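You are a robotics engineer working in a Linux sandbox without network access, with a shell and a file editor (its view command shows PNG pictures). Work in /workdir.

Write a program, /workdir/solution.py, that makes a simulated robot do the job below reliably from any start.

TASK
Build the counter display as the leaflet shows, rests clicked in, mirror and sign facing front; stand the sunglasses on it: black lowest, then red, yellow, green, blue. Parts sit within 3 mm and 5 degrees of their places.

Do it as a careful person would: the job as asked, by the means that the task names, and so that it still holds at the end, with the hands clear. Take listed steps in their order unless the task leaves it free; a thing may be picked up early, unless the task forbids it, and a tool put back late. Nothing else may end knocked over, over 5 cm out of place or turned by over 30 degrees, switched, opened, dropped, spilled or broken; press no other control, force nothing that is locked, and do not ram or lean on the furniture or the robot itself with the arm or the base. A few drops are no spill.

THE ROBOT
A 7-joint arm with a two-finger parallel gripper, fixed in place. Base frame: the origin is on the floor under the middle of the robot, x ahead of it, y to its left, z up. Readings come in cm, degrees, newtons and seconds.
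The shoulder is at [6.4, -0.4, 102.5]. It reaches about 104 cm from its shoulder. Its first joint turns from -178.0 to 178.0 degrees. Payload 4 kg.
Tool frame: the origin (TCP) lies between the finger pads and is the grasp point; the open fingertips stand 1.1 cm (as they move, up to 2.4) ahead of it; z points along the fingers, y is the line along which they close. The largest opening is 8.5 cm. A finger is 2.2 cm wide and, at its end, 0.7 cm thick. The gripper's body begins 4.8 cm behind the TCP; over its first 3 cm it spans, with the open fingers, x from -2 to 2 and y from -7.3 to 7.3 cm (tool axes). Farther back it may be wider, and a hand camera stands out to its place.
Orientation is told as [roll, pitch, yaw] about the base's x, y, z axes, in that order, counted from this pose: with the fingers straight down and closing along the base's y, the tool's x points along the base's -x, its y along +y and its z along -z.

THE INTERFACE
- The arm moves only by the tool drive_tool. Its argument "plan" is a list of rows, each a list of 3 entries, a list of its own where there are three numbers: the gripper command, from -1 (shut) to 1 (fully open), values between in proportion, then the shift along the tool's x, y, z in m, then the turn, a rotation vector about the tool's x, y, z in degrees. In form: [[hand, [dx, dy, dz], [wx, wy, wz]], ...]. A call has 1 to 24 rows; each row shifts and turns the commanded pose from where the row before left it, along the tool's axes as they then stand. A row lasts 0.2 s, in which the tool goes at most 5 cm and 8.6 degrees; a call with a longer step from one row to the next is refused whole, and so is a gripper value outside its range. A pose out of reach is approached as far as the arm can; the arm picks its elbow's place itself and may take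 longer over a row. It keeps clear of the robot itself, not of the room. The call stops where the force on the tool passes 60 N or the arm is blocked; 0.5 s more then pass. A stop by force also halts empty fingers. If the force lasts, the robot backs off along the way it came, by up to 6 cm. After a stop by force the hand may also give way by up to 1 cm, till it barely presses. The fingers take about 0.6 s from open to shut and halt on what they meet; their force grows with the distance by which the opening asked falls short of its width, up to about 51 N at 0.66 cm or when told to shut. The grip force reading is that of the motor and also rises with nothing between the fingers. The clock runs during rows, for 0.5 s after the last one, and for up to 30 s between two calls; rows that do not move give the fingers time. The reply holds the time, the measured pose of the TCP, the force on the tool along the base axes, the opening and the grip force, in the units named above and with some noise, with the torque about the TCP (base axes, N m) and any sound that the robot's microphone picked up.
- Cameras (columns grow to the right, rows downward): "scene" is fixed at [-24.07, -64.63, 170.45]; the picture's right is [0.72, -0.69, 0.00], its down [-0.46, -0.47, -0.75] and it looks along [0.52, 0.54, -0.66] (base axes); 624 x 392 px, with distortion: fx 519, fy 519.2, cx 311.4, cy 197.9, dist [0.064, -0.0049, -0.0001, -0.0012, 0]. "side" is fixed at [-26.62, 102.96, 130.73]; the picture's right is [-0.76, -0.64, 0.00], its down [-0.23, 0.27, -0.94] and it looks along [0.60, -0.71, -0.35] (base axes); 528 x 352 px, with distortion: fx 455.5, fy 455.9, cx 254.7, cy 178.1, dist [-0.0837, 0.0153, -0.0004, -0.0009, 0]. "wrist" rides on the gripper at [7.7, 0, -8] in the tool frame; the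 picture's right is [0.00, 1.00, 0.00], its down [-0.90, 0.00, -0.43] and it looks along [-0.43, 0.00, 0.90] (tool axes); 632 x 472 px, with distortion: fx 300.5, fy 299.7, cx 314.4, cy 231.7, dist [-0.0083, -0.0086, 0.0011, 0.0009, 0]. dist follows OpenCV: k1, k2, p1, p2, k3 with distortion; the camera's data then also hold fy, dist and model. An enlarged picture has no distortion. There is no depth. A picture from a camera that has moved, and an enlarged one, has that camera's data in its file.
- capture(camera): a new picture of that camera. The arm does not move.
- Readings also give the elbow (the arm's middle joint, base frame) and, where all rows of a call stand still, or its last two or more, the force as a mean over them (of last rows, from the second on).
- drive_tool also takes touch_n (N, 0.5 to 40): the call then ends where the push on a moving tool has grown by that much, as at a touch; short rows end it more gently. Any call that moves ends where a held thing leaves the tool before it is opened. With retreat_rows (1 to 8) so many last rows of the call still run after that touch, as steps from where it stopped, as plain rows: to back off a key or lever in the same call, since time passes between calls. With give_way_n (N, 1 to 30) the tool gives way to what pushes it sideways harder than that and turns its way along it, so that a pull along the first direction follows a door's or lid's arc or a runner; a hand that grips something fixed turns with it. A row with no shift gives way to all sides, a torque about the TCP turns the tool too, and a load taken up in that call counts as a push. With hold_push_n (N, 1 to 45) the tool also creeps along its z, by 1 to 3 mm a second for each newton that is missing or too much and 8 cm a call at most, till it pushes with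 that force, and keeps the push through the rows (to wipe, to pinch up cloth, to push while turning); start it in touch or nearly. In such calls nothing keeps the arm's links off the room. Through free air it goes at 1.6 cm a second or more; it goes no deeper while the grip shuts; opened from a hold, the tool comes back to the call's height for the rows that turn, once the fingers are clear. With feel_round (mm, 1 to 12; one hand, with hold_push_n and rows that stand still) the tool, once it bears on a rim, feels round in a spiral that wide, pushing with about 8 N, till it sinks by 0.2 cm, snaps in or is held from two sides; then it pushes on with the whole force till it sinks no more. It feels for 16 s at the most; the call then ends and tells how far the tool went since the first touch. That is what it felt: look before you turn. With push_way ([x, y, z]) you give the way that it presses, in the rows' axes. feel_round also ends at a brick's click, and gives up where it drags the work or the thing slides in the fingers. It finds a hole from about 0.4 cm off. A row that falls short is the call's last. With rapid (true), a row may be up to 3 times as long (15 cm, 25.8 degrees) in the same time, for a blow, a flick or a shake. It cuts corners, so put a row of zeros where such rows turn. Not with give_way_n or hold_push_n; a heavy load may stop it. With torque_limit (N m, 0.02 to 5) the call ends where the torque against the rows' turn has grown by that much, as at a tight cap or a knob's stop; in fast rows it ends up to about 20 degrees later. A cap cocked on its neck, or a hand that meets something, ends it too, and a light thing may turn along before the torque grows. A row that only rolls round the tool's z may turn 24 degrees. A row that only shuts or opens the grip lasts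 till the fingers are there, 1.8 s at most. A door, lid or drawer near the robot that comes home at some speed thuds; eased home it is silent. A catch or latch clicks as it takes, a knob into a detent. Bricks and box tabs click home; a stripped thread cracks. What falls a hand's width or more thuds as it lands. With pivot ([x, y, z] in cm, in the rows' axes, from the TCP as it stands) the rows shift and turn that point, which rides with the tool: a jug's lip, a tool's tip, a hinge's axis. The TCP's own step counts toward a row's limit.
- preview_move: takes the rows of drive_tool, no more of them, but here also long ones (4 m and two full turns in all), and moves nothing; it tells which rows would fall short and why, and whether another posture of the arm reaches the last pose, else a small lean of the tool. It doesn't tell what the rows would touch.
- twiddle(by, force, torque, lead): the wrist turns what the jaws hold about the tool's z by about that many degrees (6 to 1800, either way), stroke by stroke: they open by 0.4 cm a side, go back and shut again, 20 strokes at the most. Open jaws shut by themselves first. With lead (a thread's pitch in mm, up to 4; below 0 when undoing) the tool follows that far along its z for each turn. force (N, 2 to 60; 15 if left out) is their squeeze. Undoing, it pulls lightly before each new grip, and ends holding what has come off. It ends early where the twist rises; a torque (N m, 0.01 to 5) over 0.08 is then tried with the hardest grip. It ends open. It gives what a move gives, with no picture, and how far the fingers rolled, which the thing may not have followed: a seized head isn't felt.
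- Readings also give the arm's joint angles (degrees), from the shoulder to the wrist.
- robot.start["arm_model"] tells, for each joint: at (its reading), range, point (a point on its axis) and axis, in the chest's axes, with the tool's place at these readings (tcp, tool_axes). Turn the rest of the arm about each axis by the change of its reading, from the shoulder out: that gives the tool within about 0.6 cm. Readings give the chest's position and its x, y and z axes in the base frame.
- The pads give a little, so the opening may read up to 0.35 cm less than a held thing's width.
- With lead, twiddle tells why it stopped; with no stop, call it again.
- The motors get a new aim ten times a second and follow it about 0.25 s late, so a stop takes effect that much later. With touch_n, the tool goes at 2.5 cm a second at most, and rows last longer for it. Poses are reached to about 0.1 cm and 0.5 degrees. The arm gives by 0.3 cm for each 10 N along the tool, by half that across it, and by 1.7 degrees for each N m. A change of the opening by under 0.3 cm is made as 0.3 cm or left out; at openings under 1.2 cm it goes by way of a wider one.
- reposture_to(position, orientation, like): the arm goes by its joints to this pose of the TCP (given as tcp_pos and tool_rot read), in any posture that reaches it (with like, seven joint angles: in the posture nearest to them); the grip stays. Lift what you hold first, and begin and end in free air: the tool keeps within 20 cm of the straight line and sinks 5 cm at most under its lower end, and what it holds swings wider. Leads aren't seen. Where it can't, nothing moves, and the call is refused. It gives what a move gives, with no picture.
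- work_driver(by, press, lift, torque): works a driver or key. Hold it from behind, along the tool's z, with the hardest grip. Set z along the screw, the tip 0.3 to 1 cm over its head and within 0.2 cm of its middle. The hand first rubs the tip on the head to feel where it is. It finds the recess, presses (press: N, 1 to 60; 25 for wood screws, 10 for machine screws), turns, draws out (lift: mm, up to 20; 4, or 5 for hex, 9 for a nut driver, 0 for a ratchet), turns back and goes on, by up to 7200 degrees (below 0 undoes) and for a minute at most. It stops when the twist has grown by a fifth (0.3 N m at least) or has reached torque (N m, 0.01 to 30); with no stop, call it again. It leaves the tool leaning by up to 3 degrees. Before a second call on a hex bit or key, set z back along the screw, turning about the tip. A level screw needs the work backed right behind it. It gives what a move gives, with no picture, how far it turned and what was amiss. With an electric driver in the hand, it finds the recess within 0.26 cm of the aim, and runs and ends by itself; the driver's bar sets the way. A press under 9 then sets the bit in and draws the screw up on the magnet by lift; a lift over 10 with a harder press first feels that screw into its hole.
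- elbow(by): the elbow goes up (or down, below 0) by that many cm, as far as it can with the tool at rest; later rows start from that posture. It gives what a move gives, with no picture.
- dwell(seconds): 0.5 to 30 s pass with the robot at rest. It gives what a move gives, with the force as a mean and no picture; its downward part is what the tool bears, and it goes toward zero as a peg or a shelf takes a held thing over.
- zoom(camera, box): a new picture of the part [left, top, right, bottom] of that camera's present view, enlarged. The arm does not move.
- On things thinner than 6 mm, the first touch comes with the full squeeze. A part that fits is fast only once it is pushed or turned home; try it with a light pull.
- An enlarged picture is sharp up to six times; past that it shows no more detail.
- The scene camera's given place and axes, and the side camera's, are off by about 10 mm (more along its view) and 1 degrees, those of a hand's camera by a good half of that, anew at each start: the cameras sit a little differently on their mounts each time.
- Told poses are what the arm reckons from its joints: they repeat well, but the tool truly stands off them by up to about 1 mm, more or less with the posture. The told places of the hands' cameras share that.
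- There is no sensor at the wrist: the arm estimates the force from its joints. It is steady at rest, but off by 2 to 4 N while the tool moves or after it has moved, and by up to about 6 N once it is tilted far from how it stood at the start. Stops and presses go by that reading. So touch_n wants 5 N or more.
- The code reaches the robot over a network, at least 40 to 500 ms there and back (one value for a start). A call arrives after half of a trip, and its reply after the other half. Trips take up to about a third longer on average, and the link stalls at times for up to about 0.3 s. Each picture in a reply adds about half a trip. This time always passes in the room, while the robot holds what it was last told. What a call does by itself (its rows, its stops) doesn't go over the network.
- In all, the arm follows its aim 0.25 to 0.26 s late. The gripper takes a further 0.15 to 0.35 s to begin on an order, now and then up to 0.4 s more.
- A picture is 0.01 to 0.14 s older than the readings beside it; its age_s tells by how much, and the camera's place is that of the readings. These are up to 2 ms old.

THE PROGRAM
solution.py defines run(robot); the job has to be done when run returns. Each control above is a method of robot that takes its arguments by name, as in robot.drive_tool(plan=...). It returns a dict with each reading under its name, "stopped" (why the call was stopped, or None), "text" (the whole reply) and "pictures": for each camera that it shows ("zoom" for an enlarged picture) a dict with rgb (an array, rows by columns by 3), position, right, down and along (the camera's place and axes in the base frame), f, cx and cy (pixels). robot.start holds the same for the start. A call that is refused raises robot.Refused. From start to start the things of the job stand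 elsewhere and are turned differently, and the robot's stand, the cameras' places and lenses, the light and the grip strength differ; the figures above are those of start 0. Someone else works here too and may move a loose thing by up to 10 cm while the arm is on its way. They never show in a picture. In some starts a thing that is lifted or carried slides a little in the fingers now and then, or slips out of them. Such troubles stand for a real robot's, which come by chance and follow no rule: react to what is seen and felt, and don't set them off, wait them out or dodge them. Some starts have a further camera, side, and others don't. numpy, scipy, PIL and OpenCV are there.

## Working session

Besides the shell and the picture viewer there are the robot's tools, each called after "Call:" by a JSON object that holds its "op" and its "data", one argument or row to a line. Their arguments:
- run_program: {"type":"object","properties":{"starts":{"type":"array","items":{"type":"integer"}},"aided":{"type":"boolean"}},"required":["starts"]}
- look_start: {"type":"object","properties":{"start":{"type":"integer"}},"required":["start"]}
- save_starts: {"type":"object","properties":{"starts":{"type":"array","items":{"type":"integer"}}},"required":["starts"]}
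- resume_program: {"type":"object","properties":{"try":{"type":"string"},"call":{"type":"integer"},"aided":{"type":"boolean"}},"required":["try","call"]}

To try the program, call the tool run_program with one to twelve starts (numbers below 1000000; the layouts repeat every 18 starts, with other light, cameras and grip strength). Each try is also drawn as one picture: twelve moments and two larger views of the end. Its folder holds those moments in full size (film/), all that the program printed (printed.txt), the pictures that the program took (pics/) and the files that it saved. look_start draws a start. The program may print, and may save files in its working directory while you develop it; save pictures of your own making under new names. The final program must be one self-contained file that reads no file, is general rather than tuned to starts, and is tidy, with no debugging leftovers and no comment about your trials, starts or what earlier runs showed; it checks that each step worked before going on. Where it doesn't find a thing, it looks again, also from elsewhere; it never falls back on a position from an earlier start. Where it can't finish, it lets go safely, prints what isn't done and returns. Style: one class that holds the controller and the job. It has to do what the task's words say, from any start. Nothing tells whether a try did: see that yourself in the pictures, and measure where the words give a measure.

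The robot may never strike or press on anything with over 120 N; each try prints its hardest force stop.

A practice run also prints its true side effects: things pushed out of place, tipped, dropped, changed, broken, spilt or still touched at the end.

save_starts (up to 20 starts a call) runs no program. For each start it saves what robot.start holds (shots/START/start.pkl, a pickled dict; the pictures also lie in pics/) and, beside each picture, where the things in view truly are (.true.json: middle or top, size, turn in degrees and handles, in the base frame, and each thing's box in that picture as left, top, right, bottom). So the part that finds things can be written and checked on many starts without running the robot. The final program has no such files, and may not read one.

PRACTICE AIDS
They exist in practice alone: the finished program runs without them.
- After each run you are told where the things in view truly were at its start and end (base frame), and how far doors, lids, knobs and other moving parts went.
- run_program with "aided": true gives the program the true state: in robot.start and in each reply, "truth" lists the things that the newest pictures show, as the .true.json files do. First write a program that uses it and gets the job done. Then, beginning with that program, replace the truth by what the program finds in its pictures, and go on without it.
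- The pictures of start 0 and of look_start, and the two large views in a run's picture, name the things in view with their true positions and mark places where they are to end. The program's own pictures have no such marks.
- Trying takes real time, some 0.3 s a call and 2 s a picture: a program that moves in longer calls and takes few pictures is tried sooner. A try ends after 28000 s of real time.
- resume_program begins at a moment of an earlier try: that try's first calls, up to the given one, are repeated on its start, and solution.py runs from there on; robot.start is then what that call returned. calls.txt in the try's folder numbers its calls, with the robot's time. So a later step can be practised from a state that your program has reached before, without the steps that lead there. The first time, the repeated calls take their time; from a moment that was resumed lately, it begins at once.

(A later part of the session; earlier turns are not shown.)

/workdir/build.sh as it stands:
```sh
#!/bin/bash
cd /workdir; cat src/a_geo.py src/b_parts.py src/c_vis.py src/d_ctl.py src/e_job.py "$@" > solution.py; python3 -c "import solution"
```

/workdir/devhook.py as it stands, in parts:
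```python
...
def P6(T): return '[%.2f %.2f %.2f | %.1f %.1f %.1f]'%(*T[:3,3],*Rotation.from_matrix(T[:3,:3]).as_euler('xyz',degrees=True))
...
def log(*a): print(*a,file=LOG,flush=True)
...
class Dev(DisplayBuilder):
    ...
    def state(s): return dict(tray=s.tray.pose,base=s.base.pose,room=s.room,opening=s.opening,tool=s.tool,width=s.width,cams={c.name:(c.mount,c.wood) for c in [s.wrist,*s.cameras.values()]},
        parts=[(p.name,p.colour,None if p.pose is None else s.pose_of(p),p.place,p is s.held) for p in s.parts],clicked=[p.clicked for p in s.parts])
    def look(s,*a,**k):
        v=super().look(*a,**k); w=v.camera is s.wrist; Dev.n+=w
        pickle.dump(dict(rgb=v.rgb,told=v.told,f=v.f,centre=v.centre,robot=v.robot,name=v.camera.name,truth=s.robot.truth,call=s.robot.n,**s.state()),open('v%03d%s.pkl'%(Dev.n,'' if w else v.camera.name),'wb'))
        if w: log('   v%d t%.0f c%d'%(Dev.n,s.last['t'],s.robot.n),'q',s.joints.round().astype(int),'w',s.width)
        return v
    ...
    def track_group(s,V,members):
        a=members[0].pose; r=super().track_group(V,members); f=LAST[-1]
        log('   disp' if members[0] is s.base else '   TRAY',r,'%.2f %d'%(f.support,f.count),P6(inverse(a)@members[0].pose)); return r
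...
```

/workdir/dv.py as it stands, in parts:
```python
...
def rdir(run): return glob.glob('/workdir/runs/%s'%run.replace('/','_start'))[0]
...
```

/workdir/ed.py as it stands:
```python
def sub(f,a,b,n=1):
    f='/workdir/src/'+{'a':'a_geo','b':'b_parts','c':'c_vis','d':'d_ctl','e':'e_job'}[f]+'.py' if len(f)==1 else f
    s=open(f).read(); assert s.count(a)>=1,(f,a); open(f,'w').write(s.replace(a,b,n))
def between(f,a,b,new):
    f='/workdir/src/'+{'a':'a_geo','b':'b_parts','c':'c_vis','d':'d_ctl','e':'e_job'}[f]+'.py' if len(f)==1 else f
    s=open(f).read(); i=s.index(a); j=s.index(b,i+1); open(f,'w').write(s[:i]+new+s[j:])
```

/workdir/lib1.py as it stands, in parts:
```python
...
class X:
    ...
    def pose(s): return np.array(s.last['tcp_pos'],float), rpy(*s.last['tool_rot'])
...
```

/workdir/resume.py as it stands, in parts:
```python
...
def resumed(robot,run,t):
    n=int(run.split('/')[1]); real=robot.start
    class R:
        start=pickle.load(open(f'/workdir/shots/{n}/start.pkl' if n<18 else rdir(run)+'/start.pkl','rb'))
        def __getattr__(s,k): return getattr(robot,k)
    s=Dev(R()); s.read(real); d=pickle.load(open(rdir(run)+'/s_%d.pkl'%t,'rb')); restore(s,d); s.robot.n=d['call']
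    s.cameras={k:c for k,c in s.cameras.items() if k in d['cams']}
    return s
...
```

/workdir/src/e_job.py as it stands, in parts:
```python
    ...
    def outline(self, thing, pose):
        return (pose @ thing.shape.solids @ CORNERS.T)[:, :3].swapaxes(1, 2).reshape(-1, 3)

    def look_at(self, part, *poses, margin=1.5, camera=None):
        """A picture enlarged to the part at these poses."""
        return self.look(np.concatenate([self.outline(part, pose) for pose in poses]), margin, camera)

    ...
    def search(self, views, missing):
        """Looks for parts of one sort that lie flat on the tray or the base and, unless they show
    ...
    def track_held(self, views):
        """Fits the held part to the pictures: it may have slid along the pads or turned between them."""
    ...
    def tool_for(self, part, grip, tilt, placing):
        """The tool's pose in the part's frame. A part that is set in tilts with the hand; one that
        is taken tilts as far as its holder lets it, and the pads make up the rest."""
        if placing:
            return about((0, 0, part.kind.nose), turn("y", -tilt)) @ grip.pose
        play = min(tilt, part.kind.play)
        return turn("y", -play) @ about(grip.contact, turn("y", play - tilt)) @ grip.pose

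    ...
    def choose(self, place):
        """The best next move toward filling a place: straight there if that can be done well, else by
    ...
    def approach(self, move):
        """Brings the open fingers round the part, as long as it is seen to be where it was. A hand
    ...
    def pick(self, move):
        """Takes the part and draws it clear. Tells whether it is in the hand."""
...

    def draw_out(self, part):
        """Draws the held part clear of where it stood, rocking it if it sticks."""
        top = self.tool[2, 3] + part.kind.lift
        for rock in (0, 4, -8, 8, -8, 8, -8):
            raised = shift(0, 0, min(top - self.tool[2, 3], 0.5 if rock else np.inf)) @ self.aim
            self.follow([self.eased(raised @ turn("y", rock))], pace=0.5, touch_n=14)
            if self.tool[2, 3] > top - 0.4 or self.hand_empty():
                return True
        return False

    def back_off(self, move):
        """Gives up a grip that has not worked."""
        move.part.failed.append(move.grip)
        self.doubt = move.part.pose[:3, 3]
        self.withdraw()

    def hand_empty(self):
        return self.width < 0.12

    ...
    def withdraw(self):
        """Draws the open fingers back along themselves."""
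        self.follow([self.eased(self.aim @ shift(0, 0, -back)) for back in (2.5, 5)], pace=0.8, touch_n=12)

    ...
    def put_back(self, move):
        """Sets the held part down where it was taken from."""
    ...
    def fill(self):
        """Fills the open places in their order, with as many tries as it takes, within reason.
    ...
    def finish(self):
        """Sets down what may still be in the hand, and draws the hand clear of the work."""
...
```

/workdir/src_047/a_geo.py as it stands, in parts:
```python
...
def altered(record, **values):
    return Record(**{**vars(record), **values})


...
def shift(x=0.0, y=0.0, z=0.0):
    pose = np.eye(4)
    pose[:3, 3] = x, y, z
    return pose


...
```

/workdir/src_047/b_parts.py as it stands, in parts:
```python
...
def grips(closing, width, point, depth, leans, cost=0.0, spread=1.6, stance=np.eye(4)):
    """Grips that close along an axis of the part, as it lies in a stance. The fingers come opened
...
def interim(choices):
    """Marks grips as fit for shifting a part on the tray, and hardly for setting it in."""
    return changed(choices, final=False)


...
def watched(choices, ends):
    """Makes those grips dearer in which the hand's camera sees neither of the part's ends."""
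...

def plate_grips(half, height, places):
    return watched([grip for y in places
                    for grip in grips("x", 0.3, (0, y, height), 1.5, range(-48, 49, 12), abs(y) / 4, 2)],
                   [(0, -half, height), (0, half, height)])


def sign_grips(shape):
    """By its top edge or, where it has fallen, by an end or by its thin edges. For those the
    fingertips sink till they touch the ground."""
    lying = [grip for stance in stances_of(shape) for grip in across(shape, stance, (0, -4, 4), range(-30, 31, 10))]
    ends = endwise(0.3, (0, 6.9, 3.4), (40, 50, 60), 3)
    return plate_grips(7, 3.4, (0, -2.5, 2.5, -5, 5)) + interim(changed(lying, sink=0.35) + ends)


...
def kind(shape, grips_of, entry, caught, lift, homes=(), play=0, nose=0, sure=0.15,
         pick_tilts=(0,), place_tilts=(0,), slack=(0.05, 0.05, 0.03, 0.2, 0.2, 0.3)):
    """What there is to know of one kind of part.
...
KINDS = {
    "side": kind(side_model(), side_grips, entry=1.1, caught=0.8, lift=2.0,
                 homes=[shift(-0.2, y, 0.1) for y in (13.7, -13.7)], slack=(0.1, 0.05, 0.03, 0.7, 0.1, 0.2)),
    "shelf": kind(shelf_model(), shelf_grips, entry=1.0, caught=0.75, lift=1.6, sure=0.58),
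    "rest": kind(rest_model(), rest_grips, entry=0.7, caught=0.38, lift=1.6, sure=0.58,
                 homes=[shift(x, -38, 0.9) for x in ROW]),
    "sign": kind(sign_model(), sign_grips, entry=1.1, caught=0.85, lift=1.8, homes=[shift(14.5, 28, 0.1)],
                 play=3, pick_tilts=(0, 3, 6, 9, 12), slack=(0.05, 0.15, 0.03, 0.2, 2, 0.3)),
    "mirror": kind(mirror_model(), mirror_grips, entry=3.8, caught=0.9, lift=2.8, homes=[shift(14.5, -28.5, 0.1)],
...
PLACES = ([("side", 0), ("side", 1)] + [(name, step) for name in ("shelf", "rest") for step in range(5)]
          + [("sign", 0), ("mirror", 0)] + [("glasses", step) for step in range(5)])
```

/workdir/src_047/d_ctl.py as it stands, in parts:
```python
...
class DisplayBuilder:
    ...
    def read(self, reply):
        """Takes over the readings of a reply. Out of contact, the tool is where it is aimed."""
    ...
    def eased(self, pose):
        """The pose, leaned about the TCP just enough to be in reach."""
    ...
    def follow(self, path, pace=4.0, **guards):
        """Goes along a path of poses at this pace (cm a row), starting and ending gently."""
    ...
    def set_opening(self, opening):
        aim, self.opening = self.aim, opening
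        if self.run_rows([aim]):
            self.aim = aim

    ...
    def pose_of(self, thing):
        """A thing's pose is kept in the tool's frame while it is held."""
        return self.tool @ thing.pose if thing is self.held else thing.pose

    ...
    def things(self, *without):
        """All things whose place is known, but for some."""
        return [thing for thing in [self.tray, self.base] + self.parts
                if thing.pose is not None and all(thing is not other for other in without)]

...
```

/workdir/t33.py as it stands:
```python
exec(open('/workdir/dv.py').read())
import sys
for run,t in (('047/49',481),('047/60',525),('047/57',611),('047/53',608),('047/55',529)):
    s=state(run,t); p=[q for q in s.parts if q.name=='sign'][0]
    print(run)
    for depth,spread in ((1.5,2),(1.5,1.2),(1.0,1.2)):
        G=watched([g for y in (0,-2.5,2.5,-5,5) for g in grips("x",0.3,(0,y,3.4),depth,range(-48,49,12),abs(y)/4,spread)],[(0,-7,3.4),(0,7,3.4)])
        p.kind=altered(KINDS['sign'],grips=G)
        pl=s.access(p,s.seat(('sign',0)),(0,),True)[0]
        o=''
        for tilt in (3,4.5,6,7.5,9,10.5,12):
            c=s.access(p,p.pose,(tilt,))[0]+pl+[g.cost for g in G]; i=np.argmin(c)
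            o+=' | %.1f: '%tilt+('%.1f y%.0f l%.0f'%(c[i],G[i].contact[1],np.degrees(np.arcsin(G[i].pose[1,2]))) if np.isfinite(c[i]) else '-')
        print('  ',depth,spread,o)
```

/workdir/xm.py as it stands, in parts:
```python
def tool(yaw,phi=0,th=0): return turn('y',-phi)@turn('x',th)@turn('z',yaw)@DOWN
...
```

```bash
cd /workdir && cat > e1.py <<'EOF'
@guarded
def run(robot):
    s=resumed(robot,'047/49',481); p=[q for q in s.parts if q.name=='sign'][0]
    for (depth,y,lean,tilt),play in itertools.product(((1.5,-2.5,12,12),(1.0,-2.5,24,9),(1.5,-5,12,10.5)),(0,3,-3,0,5)):
        g=[g for g in grips("x",0.3,(0,y,3.4),depth,[lean],0,2) if g.pose[1,0]<0][0]
        p.kind=altered(p.kind,play=play)
        m=Record(part=p,grip=g,pick_tilt=tilt,place=None); s.doubt=None
        if not(s.approach(m) or s.approach(m)): print('no approach',depth,y,lean,tilt); continue
        x0=s.tool[0,3]-(p.pose@s.tool_for(p,g,tilt,False))[0,3]
        f0=s.force; start=s.tool; s.set_opening(0); w=s.width; z=s.tool[2,3]; f1=s.force; x1=s.tool[0,3]-start[0,3]
        s.follow([shift(0,0,.6)@s.aim],pace=.3,touch_n=14)
        print(depth,y,lean,tilt,'play',play,'x %.2f %.2f %.2f'%(x0,x1,s.tool[0,3]-start[0,3]),'w',w,'Fshut',(f1-f0).round(),'dz %.2f'%(s.tool[2,3]-z),'F',(s.force-f0).round())
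        s.follow([start],pace=.3,touch_n=8); s.set_opening(1.6); s.withdraw()
        s.track_group([s.look(s.outline(p,p.pose),6)],s.things())
    s.finish()
EOF
./build.sh devhook.py resume.py e1.py; rm -f log.txt moves.txt
```

```text
(no output)
```

Call:
{"op": "resume_program", "data": {
  "try": "047_start49",
  "call": 337
}}

```text
start 49: the program ran to its end; ended at 710 s after 152 calls; force stops 0; side effects: none; picture: runs/049_start49/film.png
truly, at the start (base frame, cm): stepped side middle [65.1, 21.2, 84.3], turned -90.0 degrees; stepped side middle [65.1, -6.2, 84.3], turned -90.0 degrees; display shelf middle [49.8, 35.5, 75.6], turned -90.0 degrees; black display sunglasses middle [68.1, -17.7, 77.3], turned -90.0 degrees; display shelf middle [55.8, 35.5, 75.6], turned -90.0 degrees; red display sunglasses middle [50.1, -17.7, 77.3], turned -90.0 degrees; display shelf middle [60.9, 32.3, 75.6], turned -87.0 degrees; yellow display sunglasses middle [74.1, -17.7, 77.3], turned -90.0 degrees; display shelf middle [67.8, 35.5, 75.6], turned -90.0 degrees; green display sunglasses middle [56.1, -17.7, 77.3], turned -90.0 degrees; display shelf middle [73.8, 35.5, 75.6], turned -90.0 degrees; blue display sunglasses middle [62.1, -17.7, 77.3], turned -90.0 degrees; display mirror middle [79.8, -21.0, 80.5], turned -90.0 degrees; name sign middle [79.8, 35.5, 76.7], turned -90.0 degrees; nose rest middle [50.3, -30.5, 77.6], turned -90.0 degrees; nose rest middle [56.3, -30.5, 77.6], turned -90.0 degrees
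truly, at the end (base frame, cm): stepped side middle [66.7, 15.8, 84.7], turned -90.0 degrees; stepped side middle [66.6, -0.6, 84.7], turned -90.0 degrees; display shelf middle [56.0, 7.6, 78.8], turned -90.0 degrees; black display sunglasses middle [68.4, -17.7, 77.3], turned -90.0 degrees; display shelf middle [70.4, 7.5, 87.2], turned -90.0 degrees; red display sunglasses middle [50.4, -17.5, 77.3], turned -90.0 degrees; display shelf middle [65.6, 7.6, 84.4], turned -90.0 degrees; yellow display sunglasses middle [74.4, -17.7, 77.3], turned -90.0 degrees; display shelf middle [60.8, 7.6, 81.6], turned -90.0 degrees; green display sunglasses middle [56.4, -17.6, 77.3], turned -90.0 degrees; display shelf middle [75.2, 7.5, 90.0], turned -90.0 degrees; blue display sunglasses middle [62.4, -17.6, 77.3], turned -90.0 degrees; display mirror middle [80.0, -21.1, 80.5], turned -90.0 degrees; name sign middle [80.5, 35.5, 76.7], turned -90.0 degrees; nose rest middle [55.9, 7.6, 80.8], turned -90.0 degrees; nose rest middle [60.7, 7.6, 83.6], turned -90.0 degrees
1.5 -2.5 12 12 play 0 x 0.00 -0.38 -0.39 w 0.31 Fshut [-7. -2.  2.] dz 0.07 F [-4.  0. -4.]
1.5 -2.5 12 12 play 3 x -0.05 -0.12 -0.13 w 0.36 Fshut [2. 2. 1.] dz 0.03 F [ 6.  4. -5.]
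1.5 -2.5 12 12 play -3 x -0.03 -0.37 -0.37 w 0.36 Fshut [-2.  1.  1.] dz 0.02 F [-2.  2. -4.]
1.5 -2.5 12 12 play 0 x -0.06 -0.21 -0.21 w 0.36 Fshut [-1.  0.  1.] dz 0.02 F [ 3.  2. -5.]
1.5 -2.5 12 12 play 5 x -0.01 0.21 0.03 w 0.41 Fshut [ 8.  3. -1.] dz 0.02 F [ 6.  3. -6.]
1.0 -2.5 24 9 play 0 x 0.04 -0.31 -0.33 w 0.31 Fshut [-5. -2.  4.] dz 0.35 F [-4. -2.  2.]
1.0 -2.5 24 9 play 3 x -0.05 -0.11 -0.13 w 0.31 Fshut [-3. -1.  0.] dz 0.55 F [-3. -1. -2.]
1.0 -2.5 24 9 play -3 x 0.01 -0.37 -0.42 w 0.31 Fshut [-7.  0.  1.] dz 0.13 F [-6.  2. -4.]
1.0 -2.5 24 9 play 0 x 0.03 -0.29 -0.32 w 0.31 Fshut [-4. -2.  2.] dz 0.34 F [-4. -0. -0.]
1.0 -2.5 24 9 play 5 x -0.04 -0.03 -0.05 w 0.31 Fshut [-0.  0. -0.] dz 0.16 F [ 2.  2. -5.]
1.5 -5 12 10.5 play 0 x 0.02 -0.32 -0.32 w 0.36 Fshut [-2. -1.  1.] dz 0.01 F [-1.  0. -5.]
1.5 -5 12 10.5 play 3 x -0.05 -0.09 -0.10 w 0.36 Fshut [1. 3. 0.] dz 0.03 F [ 5.  4. -6.]
1.5 -5 12 10.5 play -3 x 0.10 -0.45 -0.45 w 0.31 Fshut [-5.  0.  2.] dz 0.01 F [-2.  1. -3.]
1.5 -5 12 10.5 play 0 x -0.03 -0.22 -0.22 w 0.31 Fshut [-3.  1.  2.] dz 0.02 F [-0.  3. -5.]
1.5 -5 12 10.5 play 5 x -0.04 -0.02 -0.06 w 0.36 Fshut [4. 2. 0.] dz 0.00 F [ 6.  3. -6.]
notes  real 389
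```

```bash
cd /workdir && export OMP_NUM_THREADS=1 && sed -i 's/for depth,spread in .*/for depth,spread in ((1.0,1.4),(0.8,1.4),(0.6,1.4)):/; s/range(-48,49,12)/range(-48,49,6)/' t33.py && python3 t33.py && cat > e1.py <<'EOF'
@guarded
def run(robot):
    s=resumed(robot,'047/49',481); p=[q for q in s.parts if q.name=='sign'][0]
    for _,(depth,y,lean,tilt) in itertools.product(range(3),((0.8,-2.5,24,7.5),(0.8,-2.5,24,9),(0.6,-2.5,30,7.5),(1.0,-2.5,24,7.5),(0.8,-2.5,24,10.5))):
        g=[g for g in grips("x",0.3,(0,y,3.4),depth,[lean],0,1.4) if g.pose[1,0]<0][0]
        m=Record(part=p,grip=g,pick_tilt=tilt,place=None); s.doubt=None
        if not(s.approach(m) or s.approach(m)): print('no approach',depth,y,lean,tilt); continue
        f0=s.force; start=s.tool; s.set_opening(0); w=s.width; z=s.tool[2,3]; f1=s.force; x1=s.tool[0,3]-start[0,3]
        s.follow([shift(0,0,.6)@s.aim],pace=.3,touch_n=14)
        print(depth,y,lean,tilt,'x %.2f'%x1,'w',w,'Fshut',(f1-f0).round(),'dz %.2f'%(s.tool[2,3]-z),'F',(s.force-f0).round())
        s.follow([start],pace=.3,touch_n=8); s.set_opening(1.6); s.withdraw()
        s.track_group([s.look(s.outline(p,p.pose),6)],s.things())
    s.finish()
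EOF
./build.sh devhook.py resume.py e1.py; rm -f log.txt moves.txt
```

```text
047/49
   1.0 1.4  | 3.0: - | 4.5: - | 6.0: - | 7.5: 11.9 y-2 l24 | 9.0: 5.8 y-2 l24 | 10.5: 2.8 y-2 l18 | 12.0: 2.5 y-2 l18
   0.8 1.4  | 3.0: - | 4.5: - | 6.0: - | 7.5: 10.2 y-2 l24 | 9.0: 4.8 y-2 l24 | 10.5: 2.8 y-2 l18 | 12.0: 2.5 y-2 l18
   0.6 1.4  | 3.0: - | 4.5: - | 6.0: - | 7.5: 8.7 y-2 l24 | 9.0: 4.0 y-2 l24 | 10.5: 2.8 y-2 l18 | 12.0: 2.5 y-2 l18
047/60
   1.0 1.4  | 3.0: - | 4.5: - | 6.0: - | 7.5: 17.2 y-5 l24 | 9.0: 11.0 y-5 l24 | 10.5: 4.4 y-2 l24 | 12.0: 3.6 y-2 l24
   0.8 1.4  | 3.0: - | 4.5: - | 6.0: - | 7.5: 15.3 y-5 l24 | 9.0: 9.8 y-2 l30 | 10.5: 4.0 y-2 l24 | 12.0: 3.4 y-2 l24
   0.6 1.4  | 3.0: - | 4.5: - | 6.0: - | 7.5: 13.8 y-5 l24 | 9.0: 8.0 y-2 l30 | 10.5: 3.9 y-2 l24 | 12.0: 3.4 y-2 l24
047/57
   1.0 1.4  | 3.0: - | 4.5: - | 6.0: - | 7.5: 11.7 y-2 l24 | 9.0: 3.9 y-2 l18 | 10.5: 2.6 y-2 l18 | 12.0: 2.6 y-2 l18
   0.8 1.4  | 3.0: - | 4.5: - | 6.0: 17.6 y-5 l18 | 7.5: 10.0 y-2 l24 | 9.0: 3.4 y-2 l18 | 10.5: 2.6 y-2 l18 | 12.0: 2.6 y-2 l18
   0.6 1.4  | 3.0: - | 4.5: - | 6.0: 15.8 y-5 l18 | 7.5: 8.4 y-2 l24 | 9.0: 3.1 y-2 l18 | 10.5: 2.6 y-2 l18 | 12.0: 2.6 y-2 l18
047/53
   1.0 1.4  | 3.0: - | 4.5: - | 6.0: 17.6 y-5 l18 | 7.5: 10.0 y-2 l24 | 9.0: 3.1 y-2 l18 | 10.5: 2.4 y-2 l18 | 12.0: 2.4 y-2 l18
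   0.8 1.4  | 3.0: - | 4.5: - | 6.0: 15.7 y-5 l18 | 7.5: 8.4 y-2 l24 | 9.0: 2.8 y-2 l18 | 10.5: 2.4 y-2 l18 | 12.0: 2.4 y-2 l18
   0.6 1.4  | 3.0: - | 4.5: - | 6.0: 14.0 y-5 l18 | 7.5: 7.0 y-2 l24 | 9.0: 2.7 y-2 l18 | 10.5: 2.4 y-2 l18 | 12.0: 2.4 y-2 l18
047/55
   1.0 1.4  | 3.0: - | 4.5: - | 6.0: 11.9 y-5 l0 | 7.5: 6.5 y-2 l12 | 9.0: 3.2 y-2 l12 | 10.5: 2.7 y-2 l18 | 12.0: 2.7 y-2 l18
   0.8 1.4  | 3.0: - | 4.5: - | 6.0: 10.4 y-5 l0 | 7.5: 5.0 y-2 l12 | 9.0: 2.6 y-2 l12 | 10.5: 2.6 y-2 l12 | 12.0: 2.6 y-2 l12
   0.6 1.4  | 3.0: - | 4.5: 16.0 y-5 l0 | 6.0: 8.5 y-2 l0 | 7.5: 3.9 y-2 l12 | 9.0: 2.4 y-2 l12 | 10.5: 2.4 y-2 l12 | 12.0: 2.4 y-2 l12
```

Call:
{"op": "resume_program", "data": {
  "try": "047_start49",
  "call": 337
}}

```text
start 49: the program ran to its end; ended at 713 s after 154 calls; force stops 0; side effects: none; picture: runs/050_start49/film.png
truly, at the start (base frame, cm): stepped side middle [65.1, 21.2, 84.3], turned -90.0 degrees; stepped side middle [65.1, -6.2, 84.3], turned -90.0 degrees; display shelf middle [49.8, 35.5, 75.6], turned -90.0 degrees; black display sunglasses middle [68.1, -17.7, 77.3], turned -90.0 degrees; display shelf middle [55.8, 35.5, 75.6], turned -90.0 degrees; red display sunglasses middle [50.1, -17.7, 77.3], turned -90.0 degrees; display shelf middle [60.9, 32.3, 75.6], turned -87.0 degrees; yellow display sunglasses middle [74.1, -17.7, 77.3], turned -90.0 degrees; display shelf middle [67.8, 35.5, 75.6], turned -90.0 degrees; green display sunglasses middle [56.1, -17.7, 77.3], turned -90.0 degrees; display shelf middle [73.8, 35.5, 75.6], turned -90.0 degrees; blue display sunglasses middle [62.1, -17.7, 77.3], turned -90.0 degrees; display mirror middle [79.8, -21.0, 80.5], turned -90.0 degrees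; name sign middle [79.8, 35.5, 76.7], turned -90.0 degrees; nose rest middle [50.3, -30.5, 77.6], turned -90.0 degrees; nose rest middle [56.3, -30.5, 77.6], turned -90.0 degrees
truly, at the end (base frame, cm): stepped side middle [66.0, 15.7, 84.7], turned -90.0 degrees; stepped side middle [66.1, -0.7, 84.7], turned -90.0 degrees; display shelf middle [55.5, 7.4, 78.8], turned -90.0 degrees; black display sunglasses middle [68.2, -17.7, 77.3], turned -90.0 degrees; display shelf middle [69.9, 7.5, 87.2], turned -90.0 degrees; red display sunglasses middle [50.2, -17.8, 77.3], turned -90.0 degrees; display shelf middle [65.1, 7.5, 84.4], turned -90.0 degrees; yellow display sunglasses middle [74.2, -17.7, 77.3], turned -90.0 degrees; display shelf middle [60.2, 7.5, 81.6], turned -90.0 degrees; green display sunglasses middle [56.2, -17.8, 77.3], turned -90.0 degrees; display shelf middle [74.6, 7.5, 90.0], turned -90.0 degrees; blue display sunglasses middle [62.2, -17.7, 77.3], turned -90.0 degrees; display mirror middle [79.8, -21.0, 80.5], turned -90.0 degrees; name sign middle [79.6, 35.5, 76.7], turned -90.0 degrees; nose rest middle [55.4, 7.4, 80.8], turned -89.0 degrees; nose rest middle [60.1, 7.5, 83.6], turned -89.0 degrees
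0.8 -2.5 24 7.5 x -0.03 w 0.31 Fshut [-0.  0.  0.] dz 0.53 F [-2. -1.  0.]
0.8 -2.5 24 9 x -0.15 w 0.31 Fshut [-4. -1.  1.] dz 0.47 F [-5.  1. -2.]
0.6 -2.5 30 7.5 x -0.10 w 0.31 Fshut [-2. -1.  0.] dz 0.57 F [-1. -2.  0.]
1.0 -2.5 24 7.5 x 0.21 w 0.31 Fshut [ 3.  2. -1.] dz 0.20 F [ 4.  3. -5.]
0.8 -2.5 24 10.5 x -0.20 w 0.31 Fshut [-3. -1.  0.] dz 0.49 F [-4. -2. -1.]
0.8 -2.5 24 7.5 x -0.07 w 0.29 Fshut [-2. -1.  0.] dz 0.64 F [-5. -0. -0.]
0.8 -2.5 24 9 x -0.16 w 0.31 Fshut [-2. -1.  0.] dz 0.48 F [-2. -0. -2.]
0.6 -2.5 30 7.5 x -0.09 w 0.31 Fshut [-3.  0.  0.] dz 0.55 F [-4. -2. -3.]
1.0 -2.5 24 7.5 x -0.06 w 0.31 Fshut [-3. -0.  0.] dz 0.47 F [-2.  1. -2.]
0.8 -2.5 24 10.5 x 0.06 w 0.31 Fshut [ 3. -0.  1.] dz 0.02 F [ 6.  2. -6.]
0.8 -2.5 24 7.5 x 0.22 w 0.31 Fshut [5. 1. 1.] dz 0.15 F [ 7.  2. -3.]
0.8 -2.5 24 9 x 0.06 w 0.31 Fshut [ 2.  1. -1.] dz 0.02 F [ 6.  3. -6.]
0.6 -2.5 30 7.5 x 0.15 w 0.31 Fshut [3. 1. 0.] dz 0.19 F [ 5.  2. -3.]
1.0 -2.5 24 7.5 x -0.07 w 0.31 Fshut [-3. -1.  1.] dz 0.52 F [-4. -2. -2.]
0.8 -2.5 24 10.5 x -0.23 w 0.31 Fshut [-3. -1.  0.] dz 0.19 F [-3.  1. -5.]
notes  real 409
```

```bash
cd /workdir && cat > t32.py <<'EOF'
import re,glob,sys,collections
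N=collections.Counter()
for r in sorted(glob.glob('runs/03[24789]_start*')+glob.glob('runs/04[0-7]_start*')):
    try: L=open(r+'/log.txt').read(); M={int(l.split()[0]):l for l in open(r+'/moves.txt')}
    except Exception: continue
    for m in re.finditer(r'MOVE t\d+ c(\d+) (\w+) .*dir (\[.*?\]) .*tilts (\d+)',L):
        c=int(m.group(1)); out=[]; shut=False; pw=None; N[m.group(2)]+=1
        for k in range(c+1,c+18):
            if k not in M: continue
            l=M[k]; w=float(re.search(r' w ([\d.-]+)',l).group(1)); p=eval(re.search(r't[\d.]+ (\[.*?\])',l).group(1)); F=eval(re.search(r'F (\[.*?\])',l).group(1))
            if not shut and pw is not None and w<pw-0.5 and l.split()[2]=='2': shut=True; z0=p[2]; F0=F; out.append('w%.2f'%w); continue
            pw=w
            if shut:
                if 'touch_n' not in l: break
                out.append('dz%.1f F%.0f,%.0f,%.0f w%.2f'%(p[2]-z0,*[a-b for a,b in zip(F,F0)],w))
        if len(out)>2 or (len(out)==2 and int(out[1].split(',')[2].split()[0])<-5): print(r[5:],'L%d'%(int(r.split('start')[1])%18),m.group(2),'tilt',m.group(4),' | '.join(out))
print(N)
EOF
python3 t32.py | cut -c1-250; echo; grep -h "held True" runs/04[27]_start*/log.txt runs/03[24]_start*/log.txt | sed 's/.*\[\(.*\)|.*/\1/' | awk '{d=sqrt($1*$1+$2*$2+$3*$3); if(d>0.45) printf "%s %s %s; ", $1,$2,$3; n++} END{print n}'
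```

```text
032_start24 L6 sign tilt 12 w0.36 | dz0.0 F5,5,-7 w0.36 | dz0.1 F4,3,-6 w0.32 | dz1.0 F0,6,-6 w0.32 | dz3.7 F-0,-1,1 w0.29
034_start23 L5 side tilt 0 w0.59 | dz2.0 F1,0,-6 w0.59
034_start34 L16 glasses tilt 2 w1.27 | dz1.9 F-5,-1,-8 w1.24 | dz2.3 F-4,-1,-10 w1.24
037_start3 L3 sign tilt 9 w0.32 | dz0.6 F7,6,-8 w0.32 | dz2.2 F2,-1,-1 w0.29
042_start38 L2 mirror tilt 0 w0.28 | dz2.8 F-0,0,-6 w0.28
042_start39 L3 sign tilt 9 w0.32 | dz1.1 F-0,6,-5 w0.32 | dz1.7 F-2,4,-5 w0.32
042_start42 L6 sign tilt 12 w0.36 | dz0.0 F6,4,-5 w0.36 | dz0.0 F6,4,-4 w0.33 | dz0.8 F3,6,-5 w0.33 | dz2.9 F2,-1,1 w0.27
042_start43 L7 glasses tilt 2 w1.31 | dz2.5 F2,1,-6 w1.31
047_start49 L13 sign tilt 12 w0.36 | dz0.0 F4,2,-7 w0.36 | dz0.9 F-2,2,-8 w0.36 | dz0.6 F-1,1,-6 w0.31 | dz3.2 F-3,-4,0 w0.00
047_start52 L16 side tilt 0 w0.60 | dz2.0 F1,2,-6 w0.60
047_start55 L1 side tilt 0 w0.61 | dz2.1 F1,-1,-6 w0.61
047_start57 L3 sign tilt 9 w0.32 | dz1.2 F-0,4,-8 w0.28 | dz2.3 F-4,-1,-1 w0.28
047_start59 L5 glasses tilt 2 w1.27 | dz2.5 F-2,0,-6 w1.27
Counter({'shelf': 289, 'glasses': 285, 'rest': 278, 'side': 111, 'sign': 56, 'mirror': 45})

0.12 -0.72 -0.30; 0.10 -0.32 -0.46; -0.08 0.35 -0.37; 0.18 0.11 -0.72; -0.12 -0.03 -0.94; 0.06 -0.06 -1.14; 0.12 -0.44 -0.17; 0.04 -0.44 -0.81; -0.03 -0.05 -1.09; -0.32 -0.04 -0.71; 0.04 1.12 -0.24; 0.06 -0.15 -0.74; 0.31 -0.05 0.55; 0.09 0.21 -0.40; -0.84 -0.08 0.25; -0.38 -0.08 -0.58; 0.09 -0.04 -1.24; -0.03 -0.02 -0.52; 0.13 0.36 0.53; 1761
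```

```bash
cd /workdir && export OMP_NUM_THREADS=1 && python3 - <<'EOF'
exec(open('ed.py').read())
between('e','    def draw_out(self, part):','    def back_off(self, move):','''    def draw_out(self, part):
        """Draws the held part clear of where it stood. A tilted hand can wedge a plate in its slot,
        so it eases a part that sticks across that slot."""
        def pulled(aside, rise):
            height = max(start[2, 3] + rise, self.tool[2, 3])
            self.follow([self.eased(shift(aside, 0, height - start[2, 3]) @ start)], pace=0.5, touch_n=14)
            return self.tool[2, 3] > height - 0.3 or self.hand_empty()

        start = self.aim
        return any(pulled(aside, 0.6) and pulled(aside, part.kind.lift) for aside in (0, 0.2, 0.4, 0.6, 0.3, -0.2))

''')
sub('b','''def plate_grips(half, height, places):
    return watched([grip for y in places
                    for grip in grips("x", 0.3, (0, y, height), 1.5, range(-48, 49, 12), abs(y) / 4, 2)],
                   [(0, -half, height), (0, half, height)])
''','''def plate_grips(half, height, places, depth=1.5, leans=range(-48, 49, 12), cost=0):
    return watched([grip for y in places
                    for grip in grips("x", 0.3, (0, y, height), depth, leans, cost + abs(y) / 4, 2)],
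                   [(0, -half, height), (0, half, height)])
''')
sub('b','''    """By its top edge or, where it has fallen, by an end or by its thin edges. For those the
    fingertips sink till they touch the ground."""
''','''    """By its top edge, which a shallow grip wedges less in the holder, or, where it has fallen, by
    an end or by its thin edges. For those the fingertips sink till they touch the ground."""
    places = (0, -2.5, 2.5, -5, 5)
    top = plate_grips(7, 3.4, places) + plate_grips(7, 3.4, places, 0.8, (-30, -24, -18, 18, 24, 30), 3.5)
''')
sub('b','return plate_grips(7, 3.4, (0, -2.5, 2.5, -5, 5)) + interim(','return top + interim(')
sub('b','play=3, pick_tilts=(0, 3, 6, 9, 12),','play=2, pick_tilts=(0, 3, 6, 7.5, 9, 10.5),')
EOF
sed -n '/def draw_out/,/def back_off/p' src/e_job.py; cat > t34.py <<'EOF'
exec(open('/workdir/dv.py').read())
import re
for run in ['047/%d'%n for n in range(49,61)]+['042/%d'%n for n in range(43,49)]:
    t=int(re.search(r'MOVE t(\d+) c\d+ sign',open(rdir(run)+'/log.txt').read()).group(1))
    s=state(run,t); m=s.choose(('sign',0)); g=m.grip
    print(run,int(run[4:])%18,g.contact,'lean %.0f'%np.degrees(np.arcsin(g.pose[1,2])),'tilt',m.pick_tilt,'cost %.1f'%m.cost)
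EOF
python3 t34.py
cat > e1.py <<'EOF'
@guarded
def run(robot):
    s=resumed(robot,'047/49',481); p=[q for q in s.parts if q.name=='sign'][0]
    for play,tilt in ((2,9),(5,9),(7,10.5),(2,10.5),(5,10.5),(-1,9),(7,9)):
        p.kind=altered(p.kind,play=play); p.failed=[]
        m=s.choose(('sign',0)); m.pick_tilt=tilt; s.doubt=None; n=s.robot.n
        r=s.pick(m); print(play,tilt,r,'calls',n,s.robot.n,'w',s.width)
        if r and not s.hand_empty():
            s.track_held([s.look_at(p,s.pose_of(p))]); print('   in hand',P6(m.grip.pose@p.pose)); m.pick_tilt=3; s.put_back(m)
        s.track_group([s.look(s.outline(p,p.pose),6)],s.things())
    p.kind=KINDS['sign']; p.failed=[]
    PLACES[:]=[q for q in PLACES if q in s.built or q==('sign',0)]
    print(s.fill())
    s.finish()
EOF
./build.sh devhook.py resume.py e1.py; rm -f log.txt moves.txt
```

```text
    def draw_out(self, part):
        """Draws the held part clear of where it stood. A tilted hand can wedge a plate in its slot,
        so it eases a part that sticks across that slot."""
        def pulled(aside, rise):
            height = max(start[2, 3] + rise, self.tool[2, 3])
            self.follow([self.eased(shift(aside, 0, height - start[2, 3]) @ start)], pace=0.5, touch_n=14)
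            return self.tool[2, 3] > height - 0.3 or self.hand_empty()

        start = self.aim
        return any(pulled(aside, 0.6) and pulled(aside, part.kind.lift) for aside in (0, 0.2, 0.4, 0.6, 0.3, -0.2))

    def back_off(self, move):
047/49 13 [ 0.   -2.38  3.02] lean 18 tilt 10.5 cost 15.5
047/50 14 [ 0.   -2.34  2.67] lean 12 tilt 9.0 cost 11.7
047/51 15 [ 0.   -2.34  2.67] lean 12 tilt 9.0 cost 12.1
047/52 16 [ 0.   -2.34  2.67] lean 12 tilt 9.0 cost 12.3
047/53 17 [ 0.   -2.38  3.02] lean 18 tilt 9.0 cost 13.3
047/54 0 [0.   2.34 2.67] lean -12 tilt 9.0 cost 12.1
047/55 1 [ 0.   -2.34  2.67] lean 12 tilt 10.5 cost 13.2
047/56 2 [ 0.   -2.34  2.67] lean 12 tilt 9.0 cost 12.1
047/57 3 [ 0.   -2.38  3.02] lean 18 tilt 9.0 cost 14.0
047/58 4 [0.   5.   2.65] lean 0 tilt 9.0 cost 12.6
047/59 5 [ 0.   -2.34  2.67] lean 12 tilt 10.5 cost 14.2
047/60 6 [ 0.   -2.34  3.03] lean 24 tilt 10.5 cost 16.8
042/43 7 [0.   5.   2.65] lean 0 tilt 7.5 cost 12.2
042/44 8 [ 0.   -2.34  2.67] lean 12 tilt 9.0 cost 12.6
042/45 9 [ 0.   -2.34  2.67] lean 12 tilt 9.0 cost 12.3
042/46 10 [ 0.   -2.34  2.67] lean 12 tilt 9.0 cost 12.7
042/47 11 [ 0.   -2.34  2.67] lean 12 tilt 7.5 cost 10.1
042/48 12 [ 0.   -2.34  2.67] lean 12 tilt 9.0 cost 12.4
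```

Call:
{"op": "resume_program", "data": {
  "try": "047_start49",
  "call": 337
}}

```text
start 49: the program ran to its end; ended at 708 s after 118 calls; force stops 0; side effects: none; picture: runs/051_start49/film.png
truly, at the start (base frame, cm): stepped side middle [65.1, 21.2, 84.3], turned -90.0 degrees; stepped side middle [65.1, -6.2, 84.3], turned -90.0 degrees; display shelf middle [49.8, 35.5, 75.6], turned -90.0 degrees; black display sunglasses middle [68.1, -17.7, 77.3], turned -90.0 degrees; display shelf middle [55.8, 35.5, 75.6], turned -90.0 degrees; red display sunglasses middle [50.1, -17.7, 77.3], turned -90.0 degrees; display shelf middle [60.9, 32.3, 75.6], turned -87.0 degrees; yellow display sunglasses middle [74.1, -17.7, 77.3], turned -90.0 degrees; display shelf middle [67.8, 35.5, 75.6], turned -90.0 degrees; green display sunglasses middle [56.1, -17.7, 77.3], turned -90.0 degrees; display shelf middle [73.8, 35.5, 75.6], turned -90.0 degrees; blue display sunglasses middle [62.1, -17.7, 77.3], turned -90.0 degrees; display mirror middle [79.8, -21.0, 80.5], turned -90.0 degrees; name sign middle [79.8, 35.5, 76.7], turned -90.0 degrees; nose rest middle [50.3, -30.5, 77.6], turned -90.0 degrees; nose rest middle [56.3, -30.5, 77.6], turned -90.0 degrees
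truly, at the end (base frame, cm): stepped side middle [66.8, 15.0, 84.7], turned -89.0 degrees; stepped side middle [66.9, -1.4, 84.7], turned -89.0 degrees; display shelf middle [56.3, 6.7, 78.8], turned -90.0 degrees; black display sunglasses middle [69.1, -18.4, 77.3], turned -89.0 degrees; display shelf middle [70.7, 6.9, 87.2], turned -89.0 degrees; red display sunglasses middle [51.1, -18.5, 77.3], turned -89.0 degrees; display shelf middle [65.9, 6.8, 84.4], turned -90.0 degrees; yellow display sunglasses middle [75.1, -18.3, 77.3], turned -89.0 degrees; display shelf middle [61.1, 6.8, 81.6], turned -89.0 degrees; green display sunglasses middle [57.1, -18.4, 77.3], turned -89.0 degrees; display shelf middle [75.4, 6.9, 90.0], turned -90.0 degrees; blue display sunglasses middle [63.1, -18.4, 77.3], turned -89.0 degrees; display mirror middle [80.7, -21.6, 80.5], turned -89.0 degrees; name sign middle [76.9, 36.5, 75.0], turned -89.0 degrees; nose rest middle [56.2, 6.7, 80.8], turned -89.0 degrees; nose rest middle [61.0, 6.8, 83.6], turned -89.0 degrees
2 9 True calls 337 345 w 0.29
   in hand [-0.01 -0.01 0.03 | -0.1 0.1 -0.0]
5 9 True calls 362 369 w 0.29
   in hand [-0.01 0.27 0.09 | -0.5 0.1 -0.0]
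7 10.5 False calls 386 388 w 2.28
2 10.5 False calls 389 392 w 2.28
5 10.5 False calls 393 396 w 2.28
-1 9 False calls 397 399 w 2.28
7 9 False calls 400 402 w 2.28
False
notes nopick sign t556 | nopick sign t564 | nopick sign t572 | nopick sign t574 | nopick sign t576 | nomove sign 0 t587 | nomove sign 0 t626 | nomove sign 0 t666 real 315
```

```bash
cd /workdir && grep -v "far " runs/051_start49/log.txt | cut -c1-200 | head -48; awk '$1>=343 && $1<=386' runs/051_start49/moves.txt | cut -c1-160
```

```text
MOVE t482 c337 sign 0 from [14.55 28.00 0.10 | 0.0 -0.1 -0.1] grip 0.3 [ 0.   -2.38  3.02] dir [ 0.    0.31 -0.95] cam [-0. -1. -0.] tilts 10.5 0 cost 15.5 
   v1 t487 c339 q [  18   71    4   23  -20   73 -102] w 2.35
   seen sign True 0.83/0.71 131 [0.06 0.08 0.00 | -0.0 0.1 0.0] 
   picked True w 0.29 F [ 0.5 -0.6 -2. ]
   v2 t496 c346 q [  19   76    4   18  -20   71 -103] w 0.29
   held True 0.58/0.56 0.61/0.59 78  [-0.01 0.02 0.01 | 0.0 0.1 -0.0] 
   v3 t498 c348 q [  18   76    3   15  -21   75 -102] w 0.29
   held True 0.70/0.67 0.70/0.67 208  [-0.04 -0.04 -0.01 | -0.1 0.2 0.3] 
   v4 t500 c352 q [  18   75    3   20  -21   70 -102] w 0.29
   held True 0.71/0.58 0.72/0.62 219  [0.05 0.03 0.04 | 0.5 -0.2 0.1] 
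   lowered left 0.07 F [-0.4  0.1  0.5] lat [-0.68  0.83]
   v5 t523 c362 q [  19   74   10   18  -27   77 -101] w 1.2
   TRAY True 0.39 290 [-0.00 0.34 0.01 | 0.0 0.0 0.6]
MOVE t523 c362 sign 0 from [14.60 28.08 0.11 | -0.0 0.1 -0.0] grip 0.3 [ 0.   -2.34  3.03] dir [ 0.    0.41 -0.91] cam [-0. -1. -0.] tilts 9.0 0 cost 13.5 
   v6 t526 c364 q [ 16  69   7  30 -30  69 -94] w 2.28
   seen sign True 0.66/0.26 130 [-0.47 -0.09 -0.00 | -0.0 -0.3 0.3] 
   picked True w 0.29 F [-0.1 -0.3 -1.7]
   v7 t534 c370 q [ 18  73   7  26 -30  68 -95] w 0.29
   held True 0.47/0.16 0.63/0.48 85  [-0.01 0.25 0.16 | -0.4 0.1 -0.0] 
   v8 t535 c372 q [ 16  75   6  19 -31  74 -97] w 0.29
   held True 0.50/0.34 0.69/0.56 218  [0.00 0.44 0.46 | 4.9 -0.2 0.2] 
   v9 t537 c376 q [  18   78    9   15  -28   76 -100] w 0.29
   held True 0.60/0.47 0.66/0.55 223  [0.21 -0.01 -0.10 | -1.0 -0.4 -1.5] 
   lowered left -0.24 F [ 0.4  1.  -0.5] lat [-0.26  0.58]
   v10 t554 c386 q [ 19  74  17  19 -36  78 -99] w 1.2
   TRAY True 0.35 278 [0.58 -0.96 0.02 | 0.0 0.0 -0.4]
MOVE t554 c386 sign 0 from [14.13 27.99 0.10 | -0.0 -0.3 0.3] grip 0.3 [ 0.   -2.38  3.02] dir [ 0.    0.31 -0.95] cam [-0. -1. -0.] tilts 9.0 0 cost 13.5 
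   v11 t556 c388 q [ 22  68  19  32 -34  69 -95] w 2.28
   seen sign False 0.11/0.04 131 [-0.25 -0.00 -0.00 | -0.0 -0.1 -0.0] 
   picked False w 2.28 F [ 0.9  1.  -2.2]
   v12 t556 c389 q [ 22  68  19  32 -34  69 -95] w 2.28
   TRAY True 0.41 319 [0.03 -0.03 0.02 | 0.0 0.0 0.1]
MOVE t556 c389 sign 0 from [14.13 27.99 0.10 | -0.0 -0.3 0.3] grip 0.3 [ 0.   -2.38  3.02] dir [ 0.    0.31 -0.95] cam [0. 1. 0.] tilts 9.0 0 cost 14.5 
   v13 t564 c392 q [ 17  68  -1  30 -14  67  79] w 2.28
   seen sign False 0.16/0.11 136 [-0.14 0.00 0.00 | -0.0 -0.1 -0.1] 
   picked False w 2.28 F [ 1.1 -1.2 -0.6]
   v14 t564 c393 q [ 17  68  -1  30 -14  67  79] w 2.28
   TRAY True 0.39 356 [0.00 -0.03 0.02 | 0.0 0.0 0.1]
MOVE t564 c393 sign 0 from [14.13 27.99 0.10 | -0.0 -0.3 0.3] grip 0.3 [ 0.   -2.38  3.02] dir [ 0.    0.31 -0.95] cam [-0. -1. -0.] tilts 9.0 0 cost 13.6 
   v15 t572 c396 q [ 21  67  17  32 -32  69 -96] w 2.28
   seen sign False 0.11/0.04 131 [-0.22 0.00 -0.00 | -0.0 -0.1 -0.2] 
   picked False w 2.28 F [ 1.3 -0.5 -0.6]
   v16 t572 c397 q [ 21  67  17  32 -32  69 -96] w 2.28
   TRAY True 0.40 317 [0.02 -0.03 0.00 | 0.0 0.0 -0.0]
MOVE t572 c397 sign 0 from [14.13 27.99 0.10 | -0.0 -0.3 0.3] grip 0.3 [ 0.   -2.38  3.02] dir [ 0.    0.31 -0.95] cam [-0. -1. -0.] tilts 10.5 0 cost 15.6 
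   v17 t574 c399 q [ 20  71  17  23 -32  74 -98] w 2.28
   seen sign False 0.11/0.04 131 [-0.09 0.00 0.00 | -0.0 -0.0 -0.1] 
   picked False w 2.28 F [-0.2  0.  -0.4]
343 drive_ 2 t493.6 [79.3, 32.61, 79.84] [-8.8, -17.9, 92.5] F [-2.2, -0.1, -0.9] w 0.31 
344 drive_ 3 touch_n t494.8 [79.24, 32.67, 80.29] [-9.3, -17.9, 92.7] F [-3.7, 0.4, -3.8] w 0.31 
345 drive_ 4 touch_n t496.2 [79.81, 32.45, 81.89] [-11.0, -18.1, 93.1] F [0.5, -0.6, -2.0] w 0.29 
347 drive_ 3 t497.6 [79.59, 32.62, 83.24] [-9.8, -20.5, 93.6] F [-0.5, -1.5, -1.4] w 0.29 
351 drive_ 3 t499.6 [79.56, 32.68, 81.54] [-10.2, -20.6, 92.9] F [1.4, 0.6, -1.5] w 0.29 
355 drive_ 8 touch_n t503.1 [79.01, 32.34, 81.45] [-6.7, -19.2, 91.2] F [0.2, -0.7, -2.4] w 0.29 
356 drive_ 4 t504.0 [78.96, 32.36, 81.5] [-6.6, -19.1, 91.2] F [-1.0, -2.3, -2.6] w 0.29 
357 drive_ 3 t504.8 [78.9, 32.34, 81.5] [-6.5, -19.1, 91.2] F [0.7, -0.6, -0.5] w 0.29 
358 drive_ 8 touch_n t505.8 [78.86, 32.29, 81.2] [-6.4, -19.0, 91.2] F [0.3, -2.1, -0.2] w 0.29 
359 drive_ 4 hold_push_n feel_round push_way t519.2 [78.9, 33.47, 79.97] [-8.0, -18.5, 93.8] F [0.3, -0.5, 0.0] w 0.29 stopped in row 4: it sank and bears again
360 drive_ 2 t520.4 [78.88, 33.48, 79.83] [-7.9, -18.6, 93.8] F [0.2, 0.8, -0.1] w 1.2 
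361 drive_ 8 touch_n t523.3 [78.33, 31.78, 84.61] [-8.4, -18.8, 93.9] F [-0.1, 0.0, -0.3] w 1.2 
363 drive_ 4 t525.5 [78.26, 30.73, 84.82] [-9.8, -23.5, 94.8] F [-0.2, -0.1, -1.5] w 2.28 
365 drive_ 8 touch_n t528.7 [78.54, 32.89, 79.89] [-10.2, -23.7, 95.0] F [-1.5, 0.0, 0.7] w 2.28 
366 drive_ 2 t530.1 [78.65, 32.82, 79.89] [-10.2, -23.7, 94.9] F [3.2, 1.0, -0.2] w 0.31 
367 drive_ 3 touch_n t531.3 [78.64, 32.8, 79.93] [-10.1, -23.9, 94.9] F [5.6, 1.3, -5.7] w 0.31 
368 drive_ 3 touch_n t532.5 [78.66, 32.93, 80.97] [-10.2, -23.7, 95.0] F [0.1, 0.9, -0.5] w 0.29 
369 drive_ 3 touch_n t533.7 [78.71, 32.86, 81.67] [-10.2, -23.7, 94.9] F [-0.1, -0.3, -1.7] w 0.29 
371 drive_ 3 t535.1 [78.81, 32.58, 83.07] [-8.1, -25.6, 94.4] F [0.8, 0.6, -0.9] w 0.29 
375 drive_ 3 t537.1 [78.94, 32.46, 81.41] [-7.8, -21.6, 93.8] F [1.3, 0.1, -0.7] w 0.29 
379 drive_ 6 touch_n t540.3 [78.37, 32.3, 81.24] [-5.7, -20.7, 93.4] F [0.3, -0.8, 0.5] w 0.29 
380 drive_ 3 t541.1 [78.38, 32.31, 81.25] [-5.7, -20.7, 93.4] F [0.0, -0.9, 0.2] w 0.29 
381 drive_ 3 t542.0 [78.37, 32.3, 81.24] [-5.7, -20.7, 93.4] F [0.1, -0.8, 0.5] w 0.29 
382 drive_ 8 touch_n t543.1 [78.27, 32.26, 80.94] [-5.3, -21.1, 93.3] F [-0.6, 0.5, -0.5] w 0.29 
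383 drive_ 4 hold_push_n feel_round push_way t548.9 [78.52, 32.98, 79.43] [-6.0, -20.2, 92.8] F [0.5, 0.2, 0.0] w 0.29 stopped in row 4: it sank and bears again
384 drive_ 2 t550.5 [78.52, 32.98, 79.43] [-6.0, -20.2, 92.8] F [0.5, -0.1, -0.4] w 1.2 
385 drive_ 8 touch_n t553.5 [78.12, 31.18, 84.08] [-6.9, -20.6, 93.0] F [2.7, -0.1, -1.5] w 1.2 
```

```bash
cd /workdir && export OMP_NUM_THREADS=1 && python3 - <<'EOF'
exec(open('ed.py').read())
sub('e','''            height = max(start[2, 3] + rise, self.tool[2, 3])
            self.follow([self.eased(shift(aside, 0, height - start[2, 3]) @ start)], pace=0.5, touch_n=14)
            return self.tool[2, 3] > height - 0.3 or self.hand_empty()
''','''            goal = self.eased(shift(aside, 0, rise) @ start)
            if self.follow([goal], pace=0.5, touch_n=14):
                self.aim = goal
            return self.tool[2, 3] > goal[2, 3] - 0.35 or self.hand_empty()
''')
sub('b','play=2, pick_tilts=(0, 3, 6, 7.5, 9, 10.5),','play=2, pick_tilts=(0, 3, 6, 7.5, 9),')
EOF
python3 t34.py
cat > e1.py <<'EOF'
@guarded
def run(robot):
    s=resumed(robot,'047/49',481); p=[q for q in s.parts if q.name=='sign'][0]
    for play,tilt in ((2,9),(5,9),(7,10.5),(2,10.5),(5,10.5),(-1,9),(7,9),(2,9),(2,9)):
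        p.kind=altered(p.kind,play=play,lift=.65); p.failed=[]
        m=s.choose(('sign',0)); m.pick_tilt=tilt; s.doubt=None
        if not(s.approach(m) or s.approach(m)): print('no approach'); continue
        s.set_opening(0); start=s.aim; n=s.robot.n; r=s.draw_out(p)
        print(play,tilt,r,'calls',s.robot.n-n,'w',s.width,(s.tool-start)[:3,3])
        s.follow([start],pace=.3,touch_n=8); s.set_opening(1.6); s.withdraw()
    p.kind=KINDS['sign']; p.failed=[]
    PLACES[:]=[q for q in PLACES if q in s.built or q==('sign',0)]
    print(s.fill())
    s.finish()
EOF
./build.sh devhook.py resume.py e1.py; rm -f log.txt moves.txt
```

```text
047/49 13 [ 0.   -2.34  3.03] lean 24 tilt 9.0 cost 15.9
047/50 14 [ 0.   -2.34  2.67] lean 12 tilt 9.0 cost 11.7
047/51 15 [ 0.   -2.34  2.67] lean 12 tilt 9.0 cost 12.1
047/52 16 [ 0.   -2.34  2.67] lean 12 tilt 9.0 cost 12.3
047/53 17 [ 0.   -2.38  3.02] lean 18 tilt 9.0 cost 13.3
047/54 0 [0.   2.34 2.67] lean -12 tilt 9.0 cost 12.1
047/55 1 [ 0.   -5.    2.65] lean 0 tilt 9.0 cost 13.2
047/56 2 [ 0.   -2.34  2.67] lean 12 tilt 9.0 cost 12.1
047/57 3 [ 0.   -2.38  3.02] lean 18 tilt 9.0 cost 14.0
047/58 4 [0.   5.   2.65] lean 0 tilt 9.0 cost 12.6
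047/59 5 [ 0.   -2.34  2.67] lean 12 tilt 9.0 cost 14.7
047/60 6 [ 0.   -4.84  3.03] lean 24 tilt 9.0 cost 21.0
042/43 7 [0.   5.   2.65] lean 0 tilt 7.5 cost 12.2
042/44 8 [ 0.   -2.34  2.67] lean 12 tilt 9.0 cost 12.6
042/45 9 [ 0.   -2.34  2.67] lean 12 tilt 9.0 cost 12.3
042/46 10 [ 0.   -2.34  2.67] lean 12 tilt 9.0 cost 12.7
042/47 11 [ 0.   -2.34  2.67] lean 12 tilt 7.5 cost 10.1
042/48 12 [ 0.   -2.34  2.67] lean 12 tilt 9.0 cost 12.4
```

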